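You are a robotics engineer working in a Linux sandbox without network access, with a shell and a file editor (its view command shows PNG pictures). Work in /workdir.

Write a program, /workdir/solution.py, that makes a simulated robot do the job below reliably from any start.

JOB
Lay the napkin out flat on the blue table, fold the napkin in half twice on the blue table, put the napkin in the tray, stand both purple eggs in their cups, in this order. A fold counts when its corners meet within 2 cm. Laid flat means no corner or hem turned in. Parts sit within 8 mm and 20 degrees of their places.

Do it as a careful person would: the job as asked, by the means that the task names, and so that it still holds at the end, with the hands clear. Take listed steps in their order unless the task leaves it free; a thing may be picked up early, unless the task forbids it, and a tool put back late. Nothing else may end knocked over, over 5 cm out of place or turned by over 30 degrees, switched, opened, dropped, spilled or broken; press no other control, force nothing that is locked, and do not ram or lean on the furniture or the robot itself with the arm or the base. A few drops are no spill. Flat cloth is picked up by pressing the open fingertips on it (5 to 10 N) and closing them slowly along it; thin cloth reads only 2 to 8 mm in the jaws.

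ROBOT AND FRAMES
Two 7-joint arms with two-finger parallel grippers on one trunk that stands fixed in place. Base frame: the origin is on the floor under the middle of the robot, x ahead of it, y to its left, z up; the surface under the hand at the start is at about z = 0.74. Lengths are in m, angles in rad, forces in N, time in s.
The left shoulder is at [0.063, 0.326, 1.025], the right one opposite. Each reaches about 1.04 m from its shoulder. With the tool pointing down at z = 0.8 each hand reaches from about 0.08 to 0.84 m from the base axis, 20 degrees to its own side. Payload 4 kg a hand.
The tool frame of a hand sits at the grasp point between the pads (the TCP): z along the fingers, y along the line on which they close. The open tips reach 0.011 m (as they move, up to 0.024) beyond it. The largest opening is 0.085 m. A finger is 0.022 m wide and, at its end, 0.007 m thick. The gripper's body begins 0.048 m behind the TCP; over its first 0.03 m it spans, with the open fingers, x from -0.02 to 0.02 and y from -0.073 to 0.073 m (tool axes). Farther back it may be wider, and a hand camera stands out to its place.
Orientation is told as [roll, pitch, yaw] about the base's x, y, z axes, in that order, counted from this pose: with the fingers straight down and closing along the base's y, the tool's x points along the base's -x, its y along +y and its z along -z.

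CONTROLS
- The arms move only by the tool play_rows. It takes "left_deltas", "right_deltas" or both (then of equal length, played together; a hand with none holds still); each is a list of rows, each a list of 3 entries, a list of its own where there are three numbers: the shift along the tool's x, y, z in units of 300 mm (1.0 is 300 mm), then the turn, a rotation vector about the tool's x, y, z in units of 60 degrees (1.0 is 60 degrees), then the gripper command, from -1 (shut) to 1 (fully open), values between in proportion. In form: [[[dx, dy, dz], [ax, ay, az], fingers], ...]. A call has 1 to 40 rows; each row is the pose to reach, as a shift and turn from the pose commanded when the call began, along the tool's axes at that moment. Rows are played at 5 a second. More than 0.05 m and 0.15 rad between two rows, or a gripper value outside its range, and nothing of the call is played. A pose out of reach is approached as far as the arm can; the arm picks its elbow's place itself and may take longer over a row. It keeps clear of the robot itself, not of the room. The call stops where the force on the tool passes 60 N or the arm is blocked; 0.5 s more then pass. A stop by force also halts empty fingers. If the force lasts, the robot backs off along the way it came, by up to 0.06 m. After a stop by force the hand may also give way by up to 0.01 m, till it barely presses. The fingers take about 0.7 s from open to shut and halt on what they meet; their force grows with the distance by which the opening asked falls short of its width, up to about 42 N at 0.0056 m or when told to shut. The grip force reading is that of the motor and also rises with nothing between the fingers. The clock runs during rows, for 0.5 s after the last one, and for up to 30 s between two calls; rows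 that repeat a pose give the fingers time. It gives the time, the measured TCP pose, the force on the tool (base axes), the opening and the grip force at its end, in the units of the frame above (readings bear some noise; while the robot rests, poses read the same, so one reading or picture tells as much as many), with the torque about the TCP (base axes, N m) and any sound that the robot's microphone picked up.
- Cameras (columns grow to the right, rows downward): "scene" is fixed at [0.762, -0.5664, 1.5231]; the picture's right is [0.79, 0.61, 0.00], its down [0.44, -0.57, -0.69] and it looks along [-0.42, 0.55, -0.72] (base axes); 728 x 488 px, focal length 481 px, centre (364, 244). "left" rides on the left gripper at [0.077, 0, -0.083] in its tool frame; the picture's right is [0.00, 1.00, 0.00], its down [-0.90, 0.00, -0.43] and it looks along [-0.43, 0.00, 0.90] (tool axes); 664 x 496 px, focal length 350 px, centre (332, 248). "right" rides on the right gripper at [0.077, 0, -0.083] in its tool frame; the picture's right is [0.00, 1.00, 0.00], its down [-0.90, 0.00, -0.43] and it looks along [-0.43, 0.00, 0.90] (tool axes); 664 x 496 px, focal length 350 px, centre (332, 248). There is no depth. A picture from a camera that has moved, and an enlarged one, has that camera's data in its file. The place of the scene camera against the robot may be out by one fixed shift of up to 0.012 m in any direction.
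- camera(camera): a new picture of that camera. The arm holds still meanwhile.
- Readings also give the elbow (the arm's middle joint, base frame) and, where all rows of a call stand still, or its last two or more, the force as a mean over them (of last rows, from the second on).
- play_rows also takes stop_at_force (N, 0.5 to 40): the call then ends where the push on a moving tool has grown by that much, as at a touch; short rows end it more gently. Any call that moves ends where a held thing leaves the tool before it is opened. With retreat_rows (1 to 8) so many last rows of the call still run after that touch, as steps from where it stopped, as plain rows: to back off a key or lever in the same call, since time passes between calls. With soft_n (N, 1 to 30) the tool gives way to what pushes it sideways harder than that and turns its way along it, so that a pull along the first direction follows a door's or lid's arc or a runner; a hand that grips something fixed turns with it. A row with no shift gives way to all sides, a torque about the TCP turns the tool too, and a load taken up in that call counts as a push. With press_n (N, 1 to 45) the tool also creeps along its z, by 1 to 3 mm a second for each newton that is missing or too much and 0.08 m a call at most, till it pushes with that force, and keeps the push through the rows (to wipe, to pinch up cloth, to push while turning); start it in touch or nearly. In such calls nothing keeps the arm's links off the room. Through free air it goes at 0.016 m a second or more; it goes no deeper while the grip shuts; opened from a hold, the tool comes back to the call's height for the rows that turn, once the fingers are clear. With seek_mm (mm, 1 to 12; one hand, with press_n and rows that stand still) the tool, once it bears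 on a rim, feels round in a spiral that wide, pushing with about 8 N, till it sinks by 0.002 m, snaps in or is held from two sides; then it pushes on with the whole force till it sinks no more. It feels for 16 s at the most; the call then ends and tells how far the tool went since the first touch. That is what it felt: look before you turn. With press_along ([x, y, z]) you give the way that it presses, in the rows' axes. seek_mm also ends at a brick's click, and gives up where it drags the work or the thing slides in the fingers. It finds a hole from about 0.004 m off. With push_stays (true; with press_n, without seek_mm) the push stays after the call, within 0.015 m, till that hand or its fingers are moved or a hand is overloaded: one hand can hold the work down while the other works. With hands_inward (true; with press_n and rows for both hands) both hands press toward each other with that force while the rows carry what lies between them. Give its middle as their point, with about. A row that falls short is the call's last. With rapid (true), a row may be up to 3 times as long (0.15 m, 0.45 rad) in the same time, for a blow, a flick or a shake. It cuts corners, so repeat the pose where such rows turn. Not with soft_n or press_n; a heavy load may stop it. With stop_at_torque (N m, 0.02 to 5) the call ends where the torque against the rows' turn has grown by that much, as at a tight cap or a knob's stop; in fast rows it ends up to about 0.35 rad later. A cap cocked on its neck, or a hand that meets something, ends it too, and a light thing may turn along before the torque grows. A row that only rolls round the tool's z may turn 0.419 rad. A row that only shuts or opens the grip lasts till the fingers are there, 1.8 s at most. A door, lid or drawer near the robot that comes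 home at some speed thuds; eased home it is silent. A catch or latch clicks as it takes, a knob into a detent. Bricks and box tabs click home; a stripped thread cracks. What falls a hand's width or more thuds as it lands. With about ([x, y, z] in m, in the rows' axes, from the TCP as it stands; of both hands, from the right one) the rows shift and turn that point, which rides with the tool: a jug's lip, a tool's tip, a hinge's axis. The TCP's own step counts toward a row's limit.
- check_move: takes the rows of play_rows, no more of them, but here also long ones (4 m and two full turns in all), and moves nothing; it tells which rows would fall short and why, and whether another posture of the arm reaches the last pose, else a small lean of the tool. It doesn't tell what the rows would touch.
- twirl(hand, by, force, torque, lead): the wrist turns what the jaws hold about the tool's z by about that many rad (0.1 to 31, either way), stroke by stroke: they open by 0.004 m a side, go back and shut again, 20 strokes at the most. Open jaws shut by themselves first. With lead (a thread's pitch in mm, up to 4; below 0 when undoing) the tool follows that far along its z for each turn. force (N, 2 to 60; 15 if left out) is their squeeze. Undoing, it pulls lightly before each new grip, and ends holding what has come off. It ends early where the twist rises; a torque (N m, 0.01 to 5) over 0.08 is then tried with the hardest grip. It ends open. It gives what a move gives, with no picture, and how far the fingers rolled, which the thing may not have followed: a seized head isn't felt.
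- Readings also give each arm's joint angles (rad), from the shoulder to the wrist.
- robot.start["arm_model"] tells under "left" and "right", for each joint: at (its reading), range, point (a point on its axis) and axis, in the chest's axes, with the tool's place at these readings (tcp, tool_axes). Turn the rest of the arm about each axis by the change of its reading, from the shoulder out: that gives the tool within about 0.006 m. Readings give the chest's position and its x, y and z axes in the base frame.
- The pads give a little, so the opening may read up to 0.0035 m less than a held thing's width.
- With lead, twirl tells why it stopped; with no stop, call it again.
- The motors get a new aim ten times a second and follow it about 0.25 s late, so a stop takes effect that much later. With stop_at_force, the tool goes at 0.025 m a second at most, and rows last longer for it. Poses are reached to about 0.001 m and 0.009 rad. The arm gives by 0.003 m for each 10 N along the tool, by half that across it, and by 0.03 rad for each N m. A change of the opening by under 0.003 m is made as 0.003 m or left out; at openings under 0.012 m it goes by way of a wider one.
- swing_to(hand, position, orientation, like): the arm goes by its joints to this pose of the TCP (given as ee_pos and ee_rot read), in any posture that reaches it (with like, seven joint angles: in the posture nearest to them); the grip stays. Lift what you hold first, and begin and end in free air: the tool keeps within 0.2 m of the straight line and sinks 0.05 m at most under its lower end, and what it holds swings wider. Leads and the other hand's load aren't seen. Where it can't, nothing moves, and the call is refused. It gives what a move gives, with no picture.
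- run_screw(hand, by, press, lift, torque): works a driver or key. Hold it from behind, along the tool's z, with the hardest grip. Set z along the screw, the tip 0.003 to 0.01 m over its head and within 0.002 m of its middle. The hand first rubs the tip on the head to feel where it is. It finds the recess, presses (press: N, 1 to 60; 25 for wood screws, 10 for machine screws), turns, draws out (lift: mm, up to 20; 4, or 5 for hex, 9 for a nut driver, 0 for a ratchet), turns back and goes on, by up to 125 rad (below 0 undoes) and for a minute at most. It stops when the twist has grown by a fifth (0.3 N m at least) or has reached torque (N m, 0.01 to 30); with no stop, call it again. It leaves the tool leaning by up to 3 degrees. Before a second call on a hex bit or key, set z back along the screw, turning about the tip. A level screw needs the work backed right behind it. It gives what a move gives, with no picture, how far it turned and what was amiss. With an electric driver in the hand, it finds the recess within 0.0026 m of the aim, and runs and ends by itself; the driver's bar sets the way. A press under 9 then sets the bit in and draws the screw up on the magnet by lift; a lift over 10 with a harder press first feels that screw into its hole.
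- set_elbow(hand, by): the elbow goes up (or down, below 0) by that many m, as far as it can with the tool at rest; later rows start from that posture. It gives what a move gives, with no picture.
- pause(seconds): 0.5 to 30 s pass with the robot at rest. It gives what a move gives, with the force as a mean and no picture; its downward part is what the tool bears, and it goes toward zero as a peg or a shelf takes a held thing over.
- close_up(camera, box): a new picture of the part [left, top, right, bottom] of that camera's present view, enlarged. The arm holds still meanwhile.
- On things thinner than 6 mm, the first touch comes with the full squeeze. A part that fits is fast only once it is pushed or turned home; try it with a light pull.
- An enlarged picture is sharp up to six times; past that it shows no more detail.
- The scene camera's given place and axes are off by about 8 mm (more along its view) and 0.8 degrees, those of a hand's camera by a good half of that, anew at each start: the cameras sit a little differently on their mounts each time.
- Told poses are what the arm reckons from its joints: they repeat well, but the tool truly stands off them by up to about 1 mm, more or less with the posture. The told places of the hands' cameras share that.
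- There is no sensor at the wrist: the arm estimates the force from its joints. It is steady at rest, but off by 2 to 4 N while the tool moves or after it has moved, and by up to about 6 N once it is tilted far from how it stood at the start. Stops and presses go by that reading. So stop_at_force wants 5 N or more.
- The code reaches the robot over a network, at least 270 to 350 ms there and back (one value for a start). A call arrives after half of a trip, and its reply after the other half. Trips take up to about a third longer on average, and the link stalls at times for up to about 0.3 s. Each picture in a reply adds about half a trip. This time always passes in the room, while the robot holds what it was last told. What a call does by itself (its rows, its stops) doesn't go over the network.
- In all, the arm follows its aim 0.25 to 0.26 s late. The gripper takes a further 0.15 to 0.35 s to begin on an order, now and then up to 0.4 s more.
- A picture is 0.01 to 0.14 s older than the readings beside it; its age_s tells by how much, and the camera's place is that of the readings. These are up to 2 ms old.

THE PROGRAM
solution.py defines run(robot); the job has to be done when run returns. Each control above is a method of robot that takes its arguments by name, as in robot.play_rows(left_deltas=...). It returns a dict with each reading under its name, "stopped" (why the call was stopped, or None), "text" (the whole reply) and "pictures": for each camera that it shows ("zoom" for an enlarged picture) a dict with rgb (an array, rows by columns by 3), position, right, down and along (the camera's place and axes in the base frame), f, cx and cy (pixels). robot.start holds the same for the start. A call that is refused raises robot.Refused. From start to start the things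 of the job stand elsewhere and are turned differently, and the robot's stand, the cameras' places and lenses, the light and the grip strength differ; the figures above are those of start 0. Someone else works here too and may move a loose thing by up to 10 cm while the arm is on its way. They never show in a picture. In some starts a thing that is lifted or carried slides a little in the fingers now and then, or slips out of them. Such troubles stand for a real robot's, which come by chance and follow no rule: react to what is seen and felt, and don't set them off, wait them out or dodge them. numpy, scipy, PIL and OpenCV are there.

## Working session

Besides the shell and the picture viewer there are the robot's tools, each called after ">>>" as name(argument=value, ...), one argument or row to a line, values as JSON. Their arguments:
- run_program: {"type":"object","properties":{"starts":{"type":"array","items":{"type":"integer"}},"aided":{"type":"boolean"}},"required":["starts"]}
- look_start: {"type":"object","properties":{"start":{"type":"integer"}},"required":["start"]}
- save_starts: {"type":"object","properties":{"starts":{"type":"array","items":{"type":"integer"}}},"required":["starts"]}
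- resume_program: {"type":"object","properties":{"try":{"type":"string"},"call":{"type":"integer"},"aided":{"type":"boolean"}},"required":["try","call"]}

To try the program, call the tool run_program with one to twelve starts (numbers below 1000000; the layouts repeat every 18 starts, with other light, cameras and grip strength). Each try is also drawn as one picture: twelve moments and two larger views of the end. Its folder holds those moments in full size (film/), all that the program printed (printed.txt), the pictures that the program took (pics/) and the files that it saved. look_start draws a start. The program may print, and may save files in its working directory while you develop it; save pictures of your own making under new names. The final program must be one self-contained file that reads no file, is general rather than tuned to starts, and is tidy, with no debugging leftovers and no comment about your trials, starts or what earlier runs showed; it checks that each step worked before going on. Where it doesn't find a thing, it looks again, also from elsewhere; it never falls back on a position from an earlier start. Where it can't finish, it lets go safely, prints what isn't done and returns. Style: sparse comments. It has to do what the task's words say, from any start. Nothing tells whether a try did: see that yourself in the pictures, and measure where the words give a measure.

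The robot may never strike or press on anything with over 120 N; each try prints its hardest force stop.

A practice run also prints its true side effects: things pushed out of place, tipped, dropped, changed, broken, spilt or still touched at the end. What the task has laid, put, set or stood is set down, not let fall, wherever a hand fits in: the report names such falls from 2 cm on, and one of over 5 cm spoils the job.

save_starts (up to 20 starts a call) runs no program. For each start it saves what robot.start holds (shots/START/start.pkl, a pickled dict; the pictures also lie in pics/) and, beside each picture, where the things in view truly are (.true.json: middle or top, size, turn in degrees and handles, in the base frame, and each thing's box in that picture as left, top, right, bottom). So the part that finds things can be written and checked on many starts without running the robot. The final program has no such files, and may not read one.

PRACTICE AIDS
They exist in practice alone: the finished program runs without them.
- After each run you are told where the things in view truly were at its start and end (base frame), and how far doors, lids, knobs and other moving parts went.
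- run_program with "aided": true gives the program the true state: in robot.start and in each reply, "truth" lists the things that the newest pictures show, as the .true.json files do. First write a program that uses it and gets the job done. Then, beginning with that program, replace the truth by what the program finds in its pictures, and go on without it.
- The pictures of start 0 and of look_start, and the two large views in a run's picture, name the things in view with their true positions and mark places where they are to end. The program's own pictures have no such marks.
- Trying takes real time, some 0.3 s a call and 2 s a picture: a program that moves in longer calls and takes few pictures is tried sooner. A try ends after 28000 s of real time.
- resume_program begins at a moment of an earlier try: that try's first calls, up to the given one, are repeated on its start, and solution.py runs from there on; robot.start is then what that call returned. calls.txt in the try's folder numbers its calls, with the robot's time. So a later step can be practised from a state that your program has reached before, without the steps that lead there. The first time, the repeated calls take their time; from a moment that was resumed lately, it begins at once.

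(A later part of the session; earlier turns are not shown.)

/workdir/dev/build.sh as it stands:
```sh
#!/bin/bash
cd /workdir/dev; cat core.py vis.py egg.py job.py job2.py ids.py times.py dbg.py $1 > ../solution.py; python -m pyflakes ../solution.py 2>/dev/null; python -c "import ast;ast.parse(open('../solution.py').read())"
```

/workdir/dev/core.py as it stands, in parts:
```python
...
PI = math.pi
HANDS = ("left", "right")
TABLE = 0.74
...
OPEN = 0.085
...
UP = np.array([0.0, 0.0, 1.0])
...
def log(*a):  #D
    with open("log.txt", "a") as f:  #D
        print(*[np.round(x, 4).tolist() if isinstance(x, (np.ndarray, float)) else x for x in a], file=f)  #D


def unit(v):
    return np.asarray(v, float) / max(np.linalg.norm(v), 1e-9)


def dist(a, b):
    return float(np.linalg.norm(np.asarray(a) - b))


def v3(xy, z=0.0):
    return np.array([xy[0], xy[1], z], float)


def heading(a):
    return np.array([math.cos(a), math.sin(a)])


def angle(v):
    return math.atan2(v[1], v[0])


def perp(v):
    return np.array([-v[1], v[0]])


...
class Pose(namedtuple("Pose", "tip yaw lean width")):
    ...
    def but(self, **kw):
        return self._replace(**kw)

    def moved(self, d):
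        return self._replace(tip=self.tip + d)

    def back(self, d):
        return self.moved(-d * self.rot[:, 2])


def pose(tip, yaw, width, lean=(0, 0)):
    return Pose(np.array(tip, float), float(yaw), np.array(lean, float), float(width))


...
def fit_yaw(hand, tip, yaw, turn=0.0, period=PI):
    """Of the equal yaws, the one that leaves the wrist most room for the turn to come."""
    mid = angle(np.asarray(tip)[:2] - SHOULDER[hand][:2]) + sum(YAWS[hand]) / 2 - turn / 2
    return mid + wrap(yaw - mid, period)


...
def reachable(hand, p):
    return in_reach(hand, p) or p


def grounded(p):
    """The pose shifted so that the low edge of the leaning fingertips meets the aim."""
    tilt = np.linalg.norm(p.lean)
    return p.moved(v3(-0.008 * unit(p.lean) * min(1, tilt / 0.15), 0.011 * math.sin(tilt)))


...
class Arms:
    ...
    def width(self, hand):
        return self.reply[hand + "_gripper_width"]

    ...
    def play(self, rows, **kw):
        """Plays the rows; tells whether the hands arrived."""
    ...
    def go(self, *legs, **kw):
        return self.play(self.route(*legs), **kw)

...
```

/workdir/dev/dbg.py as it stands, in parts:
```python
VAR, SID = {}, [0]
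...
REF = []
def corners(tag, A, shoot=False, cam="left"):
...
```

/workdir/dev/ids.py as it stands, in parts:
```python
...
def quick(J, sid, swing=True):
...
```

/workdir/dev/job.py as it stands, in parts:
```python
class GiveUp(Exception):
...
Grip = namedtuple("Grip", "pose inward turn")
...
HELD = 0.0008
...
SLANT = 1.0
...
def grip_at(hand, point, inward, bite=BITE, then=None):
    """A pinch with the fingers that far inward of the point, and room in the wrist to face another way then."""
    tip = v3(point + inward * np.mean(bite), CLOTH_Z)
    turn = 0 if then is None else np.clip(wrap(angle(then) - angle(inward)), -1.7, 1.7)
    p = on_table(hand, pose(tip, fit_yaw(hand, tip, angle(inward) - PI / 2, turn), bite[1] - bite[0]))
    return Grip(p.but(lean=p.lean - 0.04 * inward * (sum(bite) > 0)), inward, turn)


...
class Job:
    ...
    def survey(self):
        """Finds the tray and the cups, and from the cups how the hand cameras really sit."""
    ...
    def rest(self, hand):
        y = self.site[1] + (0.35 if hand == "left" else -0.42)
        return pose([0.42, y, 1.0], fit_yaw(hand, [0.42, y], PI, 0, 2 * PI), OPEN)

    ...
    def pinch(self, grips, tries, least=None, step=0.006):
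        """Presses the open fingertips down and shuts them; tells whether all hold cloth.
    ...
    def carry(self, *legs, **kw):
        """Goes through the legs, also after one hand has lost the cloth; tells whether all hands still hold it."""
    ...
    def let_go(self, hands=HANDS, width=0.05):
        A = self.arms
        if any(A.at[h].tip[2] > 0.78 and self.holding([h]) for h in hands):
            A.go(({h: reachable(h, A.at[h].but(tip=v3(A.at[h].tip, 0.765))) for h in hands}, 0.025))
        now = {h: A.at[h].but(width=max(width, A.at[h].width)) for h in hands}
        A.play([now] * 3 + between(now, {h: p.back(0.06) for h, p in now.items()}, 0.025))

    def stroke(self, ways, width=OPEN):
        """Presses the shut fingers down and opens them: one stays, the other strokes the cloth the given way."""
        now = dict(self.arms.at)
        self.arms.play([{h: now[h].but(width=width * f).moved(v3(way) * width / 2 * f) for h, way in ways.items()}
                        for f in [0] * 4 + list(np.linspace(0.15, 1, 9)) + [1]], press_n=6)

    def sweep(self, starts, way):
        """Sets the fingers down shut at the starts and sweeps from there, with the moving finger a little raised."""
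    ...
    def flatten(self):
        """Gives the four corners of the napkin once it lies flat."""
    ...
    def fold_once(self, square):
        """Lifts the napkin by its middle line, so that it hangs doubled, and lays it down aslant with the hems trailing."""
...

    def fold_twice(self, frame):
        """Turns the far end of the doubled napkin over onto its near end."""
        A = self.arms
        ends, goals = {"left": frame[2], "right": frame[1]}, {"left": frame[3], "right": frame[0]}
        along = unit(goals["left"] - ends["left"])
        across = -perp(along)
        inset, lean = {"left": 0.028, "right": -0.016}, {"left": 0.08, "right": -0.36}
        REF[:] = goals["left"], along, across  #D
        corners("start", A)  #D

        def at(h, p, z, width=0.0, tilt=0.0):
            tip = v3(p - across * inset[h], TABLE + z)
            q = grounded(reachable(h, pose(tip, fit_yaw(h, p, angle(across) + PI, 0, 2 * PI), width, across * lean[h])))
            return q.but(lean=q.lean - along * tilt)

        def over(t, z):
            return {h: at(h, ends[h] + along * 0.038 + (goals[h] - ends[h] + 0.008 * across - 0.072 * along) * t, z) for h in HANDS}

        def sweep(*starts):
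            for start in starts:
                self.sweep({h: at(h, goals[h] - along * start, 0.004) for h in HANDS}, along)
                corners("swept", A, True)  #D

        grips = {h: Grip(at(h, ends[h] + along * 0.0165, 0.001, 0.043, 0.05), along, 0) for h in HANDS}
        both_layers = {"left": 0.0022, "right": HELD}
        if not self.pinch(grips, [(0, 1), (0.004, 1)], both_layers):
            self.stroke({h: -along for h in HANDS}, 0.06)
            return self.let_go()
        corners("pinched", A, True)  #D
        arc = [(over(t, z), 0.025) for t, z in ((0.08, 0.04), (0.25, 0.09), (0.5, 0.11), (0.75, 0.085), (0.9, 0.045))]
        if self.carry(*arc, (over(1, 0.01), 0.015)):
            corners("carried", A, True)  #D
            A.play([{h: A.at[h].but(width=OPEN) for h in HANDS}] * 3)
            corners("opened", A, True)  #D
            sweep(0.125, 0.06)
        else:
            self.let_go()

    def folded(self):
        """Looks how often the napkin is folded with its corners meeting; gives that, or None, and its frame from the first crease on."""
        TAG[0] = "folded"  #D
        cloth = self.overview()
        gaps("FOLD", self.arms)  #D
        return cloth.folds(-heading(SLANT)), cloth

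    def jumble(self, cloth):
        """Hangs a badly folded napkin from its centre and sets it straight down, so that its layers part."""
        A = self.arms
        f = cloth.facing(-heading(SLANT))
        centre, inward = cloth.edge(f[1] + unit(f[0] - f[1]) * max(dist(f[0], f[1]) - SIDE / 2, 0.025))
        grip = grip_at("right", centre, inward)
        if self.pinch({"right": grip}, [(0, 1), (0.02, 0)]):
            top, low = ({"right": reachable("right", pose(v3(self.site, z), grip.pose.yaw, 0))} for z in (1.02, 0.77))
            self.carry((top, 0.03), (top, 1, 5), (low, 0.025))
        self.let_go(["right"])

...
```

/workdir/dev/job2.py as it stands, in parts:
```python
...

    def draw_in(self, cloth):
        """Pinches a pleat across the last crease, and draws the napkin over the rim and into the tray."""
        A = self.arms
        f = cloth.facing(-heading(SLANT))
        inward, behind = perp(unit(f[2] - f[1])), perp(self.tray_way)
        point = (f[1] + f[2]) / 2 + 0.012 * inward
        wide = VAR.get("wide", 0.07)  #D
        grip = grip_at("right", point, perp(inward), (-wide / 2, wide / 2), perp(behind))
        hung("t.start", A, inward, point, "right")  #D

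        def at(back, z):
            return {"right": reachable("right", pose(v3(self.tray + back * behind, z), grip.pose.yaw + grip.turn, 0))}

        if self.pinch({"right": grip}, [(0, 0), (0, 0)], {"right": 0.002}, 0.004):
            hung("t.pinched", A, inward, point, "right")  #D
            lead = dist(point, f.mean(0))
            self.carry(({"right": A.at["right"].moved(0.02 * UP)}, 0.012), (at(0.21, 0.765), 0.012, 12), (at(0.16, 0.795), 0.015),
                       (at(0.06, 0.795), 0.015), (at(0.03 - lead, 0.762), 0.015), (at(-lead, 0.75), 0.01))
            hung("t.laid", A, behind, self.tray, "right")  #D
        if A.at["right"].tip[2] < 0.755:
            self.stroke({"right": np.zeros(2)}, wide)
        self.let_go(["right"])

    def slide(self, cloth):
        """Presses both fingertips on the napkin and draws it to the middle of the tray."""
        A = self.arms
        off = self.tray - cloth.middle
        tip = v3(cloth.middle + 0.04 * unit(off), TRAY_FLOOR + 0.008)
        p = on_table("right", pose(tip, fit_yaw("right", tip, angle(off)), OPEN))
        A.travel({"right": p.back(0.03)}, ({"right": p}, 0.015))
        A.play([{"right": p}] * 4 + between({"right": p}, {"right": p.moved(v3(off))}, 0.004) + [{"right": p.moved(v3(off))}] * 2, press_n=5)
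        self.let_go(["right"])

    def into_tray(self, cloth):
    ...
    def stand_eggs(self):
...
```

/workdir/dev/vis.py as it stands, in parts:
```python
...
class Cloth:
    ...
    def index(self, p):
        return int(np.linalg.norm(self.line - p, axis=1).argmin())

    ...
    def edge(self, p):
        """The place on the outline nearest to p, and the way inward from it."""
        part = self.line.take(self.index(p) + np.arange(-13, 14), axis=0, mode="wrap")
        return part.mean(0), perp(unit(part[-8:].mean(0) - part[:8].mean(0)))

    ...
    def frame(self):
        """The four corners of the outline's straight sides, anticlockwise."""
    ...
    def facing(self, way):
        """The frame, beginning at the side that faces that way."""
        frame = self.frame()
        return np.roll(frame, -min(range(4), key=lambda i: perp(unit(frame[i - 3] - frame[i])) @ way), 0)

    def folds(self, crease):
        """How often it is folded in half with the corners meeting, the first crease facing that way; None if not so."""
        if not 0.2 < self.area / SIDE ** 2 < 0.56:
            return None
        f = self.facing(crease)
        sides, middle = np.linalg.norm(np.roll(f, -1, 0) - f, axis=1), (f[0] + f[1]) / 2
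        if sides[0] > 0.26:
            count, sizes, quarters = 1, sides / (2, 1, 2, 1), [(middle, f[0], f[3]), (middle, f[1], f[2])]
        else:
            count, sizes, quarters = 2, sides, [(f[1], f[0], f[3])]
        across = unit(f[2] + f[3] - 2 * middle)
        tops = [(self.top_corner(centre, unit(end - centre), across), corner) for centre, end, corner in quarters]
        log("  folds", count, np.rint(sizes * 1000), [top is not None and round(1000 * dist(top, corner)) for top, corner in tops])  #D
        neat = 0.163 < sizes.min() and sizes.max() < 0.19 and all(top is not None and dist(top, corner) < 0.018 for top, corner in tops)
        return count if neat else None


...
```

```bash
cd /workdir/dev; cp job.py job_v53.py; cp job2.py job2_v53.py; python - <<'EOF'
s=open('job.py').read()
a=s.index('    def fold_twice(self, frame):')
b=s.index('    def folded(self):')
s=s[:a]+'''    def fold_twice(self, frame):
        """Turns the far end of the doubled napkin over onto its near end."""
        A = self.arms
        ends, goals = {"left": frame[2], "right": frame[1]}, {"left": frame[3], "right": frame[0]}
        along = unit(goals["left"] - ends["left"])
        across = -perp(along)
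        inset, lean = {"left": 0.058, "right": -0.016}, {"left": 0.16, "right": -0.36}
        REF[:] = goals["left"], along, across  #D
        corners("start", A)  #D

        def at(h, p, z, width=0.0, tilt=0.0):
            tip = v3(p - across * inset[h], TABLE + z)
            q = grounded(reachable(h, pose(tip, fit_yaw(h, p, angle(across) + PI, 0, 2 * PI), width, across * lean[h])))
            return q.but(lean=q.lean - along * tilt)

        def over(t, z):
            return {h: at(h, ends[h] + along * 0.038 + (goals[h] - ends[h] + 0.008 * across - 0.072 * along) * t, z) for h in HANDS}

        def both_layers():
            log("  widths", [A.width(h) for h in HANDS])  #D
            return A.width("left") > 0.0022

        grips = {h: Grip(at(h, ends[h] + along * 0.0165, 0.001, 0.043, 0.05), along, 0) for h in HANDS}
        if not (self.pinch(grips, [(0, 1), (0.004, 1)], {"left": 0.0022, "right": HELD})
                and self.carry((over(0.08, 0.04), 0.025), (over(0.2, 0.08), 0.025), (over(0.2, 0.08), 1, 2)) and both_layers()):
            A.go((over(0, 0.004), 0.015))
            self.stroke({h: -along for h in HANDS}, 0.06)
            return self.let_go()
        corners("lifted", A, True)  #D
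        arc = [(over(t, z), 0.025) for t, z in ((0.3, 0.095), (0.5, 0.11), (0.75, 0.085), (0.9, 0.045))]
        if not self.carry(*arc, (over(1, 0.01), 0.015)):
            return self.let_go()
        corners("carried", A, True)  #D
        A.play([{h: A.at[h].but(width=OPEN) for h in HANDS}] * 3)
        corners("opened", A, True)  #D
        self.sweep({h: at(h, goals[h] - along * 0.06, 0.004) for h in HANDS}, along)
        corners("swept", A, True)  #D

        def on_corner(within, z):
            return {"left": at("left", goals["left"] - along * within + across * (0.058 - within), z)}

        A.go({"right": self.rest("right")})
        A.go(on_corner(0.05, 0.05), (on_corner(0.04, 0.018), 0.015), (on_corner(0.016, 0.012), 0.008))
        A.play([{"left": A.at["left"]}] * 6, press_n=6)
        A.go({"left": A.at["left"].back(0.06).but(width=OPEN)})
        corners("pressed", A, True)  #D

'''+s[b:]
a=s.index('    def jumble(self, cloth):')
s=s[:a]+'''    def unfold(self, cloth):
        """Hangs a badly folded napkin from the open corner of its top layer, and lays it down trailing."""
        A = self.arms
        corner = cloth.edge(cloth.facing(-heading(SLANT))[3])[0]
        inward = unit(cloth.middle - corner)
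        grip = grip_at("left", corner + 0.048 * inward, inward, (-0.017, 0.017))

        def at(t, z):
            return {"left": reachable("left", pose(v3(self.site + t * heading(0.85), z), grip.pose.yaw, 0))}

        if self.pinch({"left": grip}, [(0, 0), (0.004, 0), (0.015, 0)]):
            self.carry(({"left": A.at["left"].moved(0.06 * UP)}, 0.02), (at(-0.1, 1.2), 0.04), (at(-0.2, 1.2), 0.03), (at(-0.2, 1.2), 1, 4),
                       (at(-0.1, 1.12), 0.03), (at(0.17, 0.78), 0.03), (at(0.2, 0.75), 0.015))
        self.let_go(["left"])

    def fold_napkin(self):
        """Gives the napkin once it lies folded twice; begins anew where a fold does not come out right."""
        for attempt in range(4):
            self.fold_once(self.flatten())
            folds, cloth = self.folded()
            for _ in range(3):
                if folds == 1:
                    self.fold_twice(cloth.facing(-heading(SLANT)))
                    folds, cloth = self.folded()
            if VAR.pop("redo", 0):  #D
                folds = None  #D
            if folds == 2:
                return cloth
            log("REDO", self.arms.reply["time"])  #D
            self.unfold(cloth)
        raise GiveUp("the napkin's corners would not meet")
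'''
open('job.py','w').write(s)

s=open('job2.py').read()
a=s.index('    def draw_in(self, cloth):')
b=s.index('    def slide(self, cloth):')
s=s[:a]+'''    def draw_in(self, cloth):
        """Takes a small bite of the last crease, and draws the napkin over the rim and into the tray."""
        A = self.arms
        f = cloth.facing(-heading(SLANT))
        inward, behind = perp(unit(f[2] - f[1])), perp(self.tray_way)
        point = cloth.edge((f[1] + f[2]) / 2)[0]
        grip = grip_at("right", point, inward, (-0.006, 0.016), behind)
        grip = grip._replace(pose=grip.pose.but(lean=grip.pose.lean - 0.06 * inward).moved(0.002 * UP))
        lead = dist(point, f.mean(0)) - 0.016

        def at(back, z):
            return {"right": reachable("right", pose(v3(self.tray + back * behind, z), grip.pose.yaw + grip.turn, 0))}

        if self.pinch({"right": grip}, [(0, 1), (0.004, 1)], step=0.003):
            self.carry(({"right": A.at["right"].moved(0.02 * UP)}, 0.012), (at(0.21, 0.765), 0.012, 12), (at(0.16, 0.795), 0.015),
                       (at(0.06, 0.795), 0.015), (at(0.03 - lead, 0.762), 0.015), (at(-lead, 0.752), 0.01))
        self.let_go(["right"], 0.03)

'''+s[b:]
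open('job2.py','w').write(s)
EOF
sed -i 's/sizes.max() < 0.19 and/sizes.max() < 0.196 and/' vis.py
cat > m5.py <<'EOF'


def main(robot):
    J = Job(robot); A = J.arms
    VAR.update(limit=560, redo=SID[0] in (2, 3, 5))
    quick(J, SID[0])
    J.into_tray(J.fold_napkin())
EOF
./build.sh m5.py; cat ../mk.py 2>/dev/null | head -5; ls; cat mk.py | head -60
```

```text
base.py
build.sh
chain.py
core.py
crop.py
cy.py
dbg.py
dv.py
e1.py
e10.py
e11.py
e12.py
e13.py
e14.py
e15.py
e16.py
e17.py
e18.py
e19.py
e2.py
e20.py
e21.py
e22.py
e23.py
e24.py
e25.py
e26.py
e3.py
e4.py
e5.py
e6.py
e7.py
e8.py
e9.py
egg.py
egg_old.py
el.sh
fl.sh
ids.py
job.py
job2.py
job2_052.py
job2_old.py
job2_v53.py
job_021.py
job_045.py
job_047.py
job_052.py
job_old.py
job_v53.py
last.sh
lg.sh
log.txt
m1.py
m2.py
m3.py
m4.py
m5.py
mk.py
mock.py
mont.py
pl.py
pts.py
rb.sh
sm.sh
stack.py
stag.txt
t1.py
t10.py
t11.py
t12.py
t13.py
t14.py
t15.py
t2.py
t3.py
t4.py
t5.py
t6.py
t7.py
t8.py
t9.py
tail.py
times.py
tops.py
util.py
vis.py
vis0.py
vis_052.py
x.py
"""kinematic mock: mk.py sid 'code using J, A'"""
import pickle, json, sys, os, runpy, numpy as np, math
from scipy.spatial.transform import Rotation as Rot
F=np.diag([-1.,1,-1])
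class Robot:
    class Refused(Exception): pass
    def __init__(s,n):
        s.start=pickle.load(open(f'/workdir/shots/{n}/start.pkl','rb')); s.r=dict(s.start,stopped=None,text='')
    def play_rows(s,rapid=False,**k):
        for h in ('left','right'):
            rows=k.get(h+'_deltas')
            if not rows: continue
            assert len(rows)<=40
            R=Rot.from_euler('xyz',s.r[h+'_ee_rot']).as_matrix()@F; p=np.array(s.r[h+'_ee_pos']); q0,Q0=p,R; n=len(rows)
            for d,a,g in rows:
                q=p+R@np.array(d)*0.3; Q=R@Rot.from_rotvec(np.array(a)*math.pi/3).as_matrix()
                assert np.linalg.norm(q-q0)<0.05*(1+2*rapid) and Rot.from_matrix(Q0.T@Q).magnitude()<0.15*(1+2*rapid)
                q0,Q0=q,Q
            s.r[h+'_ee_pos']=q.tolist(); s.r[h+'_ee_rot']=Rot.from_matrix(Q@F).as_euler('xyz').tolist(); s.r[h+'_gripper_width']=max(0.003,(g+1)/2*0.085)
        s.r['time']+=n*0.2+0.9
        print(round(s.r['time'],1),n,*[np.round(s.r[h+'_ee_pos']+s.r[h+'_ee_rot']+[s.r[h+'_gripper_width']],3).tolist() for h in ('left','right') if h+'_deltas' in k],*[x for x in k if 'deltas' not in x])
        return dict(s.r)
    def swing_to(s,hand,position,orientation,like=None):
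        s.r[hand+'_ee_pos']=position; s.r[hand+'_ee_rot']=orientation; return dict(s.r)
    def close_up(s,camera,box): return dict(pictures={'zoom':s.start['pictures'][camera]})
os.chdir('/tmp'); open('log.txt','w')
G=runpy.run_path('/workdir/solution.py'); G=G['run'].__globals__
sid=int(sys.argv[1]); G['J']=J=G['Job'](Robot(sid)); G['A']=J.arms; G['quick'](J,sid); J.arms.seen={}
exec(sys.argv[2],G)
```

```bash
cd /workdir/dev; cat > m5.py <<'EOF'


def main(robot):
    J = Job(robot); A = J.arms
    J.survey()
    VAR.update(limit=600)
    flatten = J.flatten

    def first():
        J.flatten = flatten
        square = flatten()
        VAR["redo"] = A.reply["time"] < 150
        return square

    J.flatten = first
    J.into_tray(J.fold_napkin())
    if A.reply["time"] < 480:
        J.stand_eggs()
        log("DONE", A.reply["time"])
EOF
./build.sh m5.py; python mk.py 8 "
c=J.site+(0.02,-0.02); t=heading(SLANT); a=-perp(t)
f=np.array([c-t*0.088-a*0.18,c-t*0.088+a*0.18,c+t*0.088+a*0.18,c+t*0.088-a*0.18])
A.shot=lambda h:None
J.fold_twice(f)
class C:
    middle=c-a*0.09
    def edge(s,p): return p,0
    def facing(s,w): return np.array([f[0],(f[0]+f[1])/2,(f[2]+f[3])/2,f[3]])
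J.unfold(C())
J.draw_in(C())
" | cut -c1-150
```

```text
3.3 12 [0.698, 0.013, 0.771, -0.0, -0.154, -2.142, 0.043] [0.643, -0.072, 0.772, -0.052, 0.36, -2.151, 0.043]
6.8 13 [0.68, 0.025, 0.771, -0.0, -0.154, -2.142, 0.003] [0.625, -0.06, 0.772, -0.052, 0.36, -2.151, 0.003] press_n
9.1 7 [0.63, 0.057, 0.845, -0.0, -0.16, -2.142, 0.003] [0.577, -0.025, 0.846, 0.0, 0.36, -2.142, 0.003]
13.2 16 [0.439, 0.187, 0.775, -0.0, -0.16, -2.142, 0.003] [0.386, 0.105, 0.776, 0.0, 0.36, -2.142, 0.003]
14.7 3 [0.439, 0.187, 0.775, -0.0, -0.16, -2.142, 0.085] [0.386, 0.105, 0.776, 0.0, 0.36, -2.142, 0.085]
17.6 10 [0.458, 0.166, 0.769, -0.03, -0.16, -2.139, 0.003] [0.404, 0.083, 0.77, -0.031, 0.36, -2.147, 0.003]
21.3 14 [0.422, 0.189, 0.769, -0.03, -0.16, -2.139, 0.085] [0.369, 0.106, 0.77, -0.031, 0.36, -2.147, 0.085] press_n
23.4 6 [0.428, 0.196, 0.829, -0.03, -0.16, -2.139, 0.085] [0.359, 0.088, 0.826, -0.031, 0.36, -2.147, 0.085]
26.5 11 [0.42, -0.32, 1.024, 0.0, -0.0, 3.142, 0.085]
29.2 9 [0.443, 0.226, 0.777, -0.0, -0.16, -2.142, 0.003]
31.3 6 [0.443, 0.226, 0.777, -0.0, -0.16, -2.142, 0.003] press_n
32.6 2 [0.448, 0.234, 0.837, -0.0, -0.16, -2.142, 0.085]
35.3 9 [0.451, 0.205, 0.77, -0.0, 0.0, -2.916, 0.034]
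38.6 12 [0.451, 0.205, 0.77, -0.0, 0.0, -2.916, 0.003] press_n
47.5 40 [0.601, 0.187, 0.872, -0.0, 0.0, -2.916, 0.003]
49.6 6 [0.656, 0.25, 0.774, -0.0, 0.0, -2.916, 0.003]
51.7 6 [0.656, 0.25, 0.834, -0.0, 0.0, -2.916, 0.05]
55.2 13 [0.542, 0.081, 0.772, -0.1, -0.0, -2.142, 0.022]
58.7 13 [0.533, 0.087, 0.772, -0.1, -0.0, -2.142, 0.003] press_n
67.4 39 [0.502, -0.354, 0.776, -0.0, -0.0, 3.142, 0.003]
69.5 6 [0.502, -0.354, 0.836, -0.0, -0.0, 3.142, 0.03]
```

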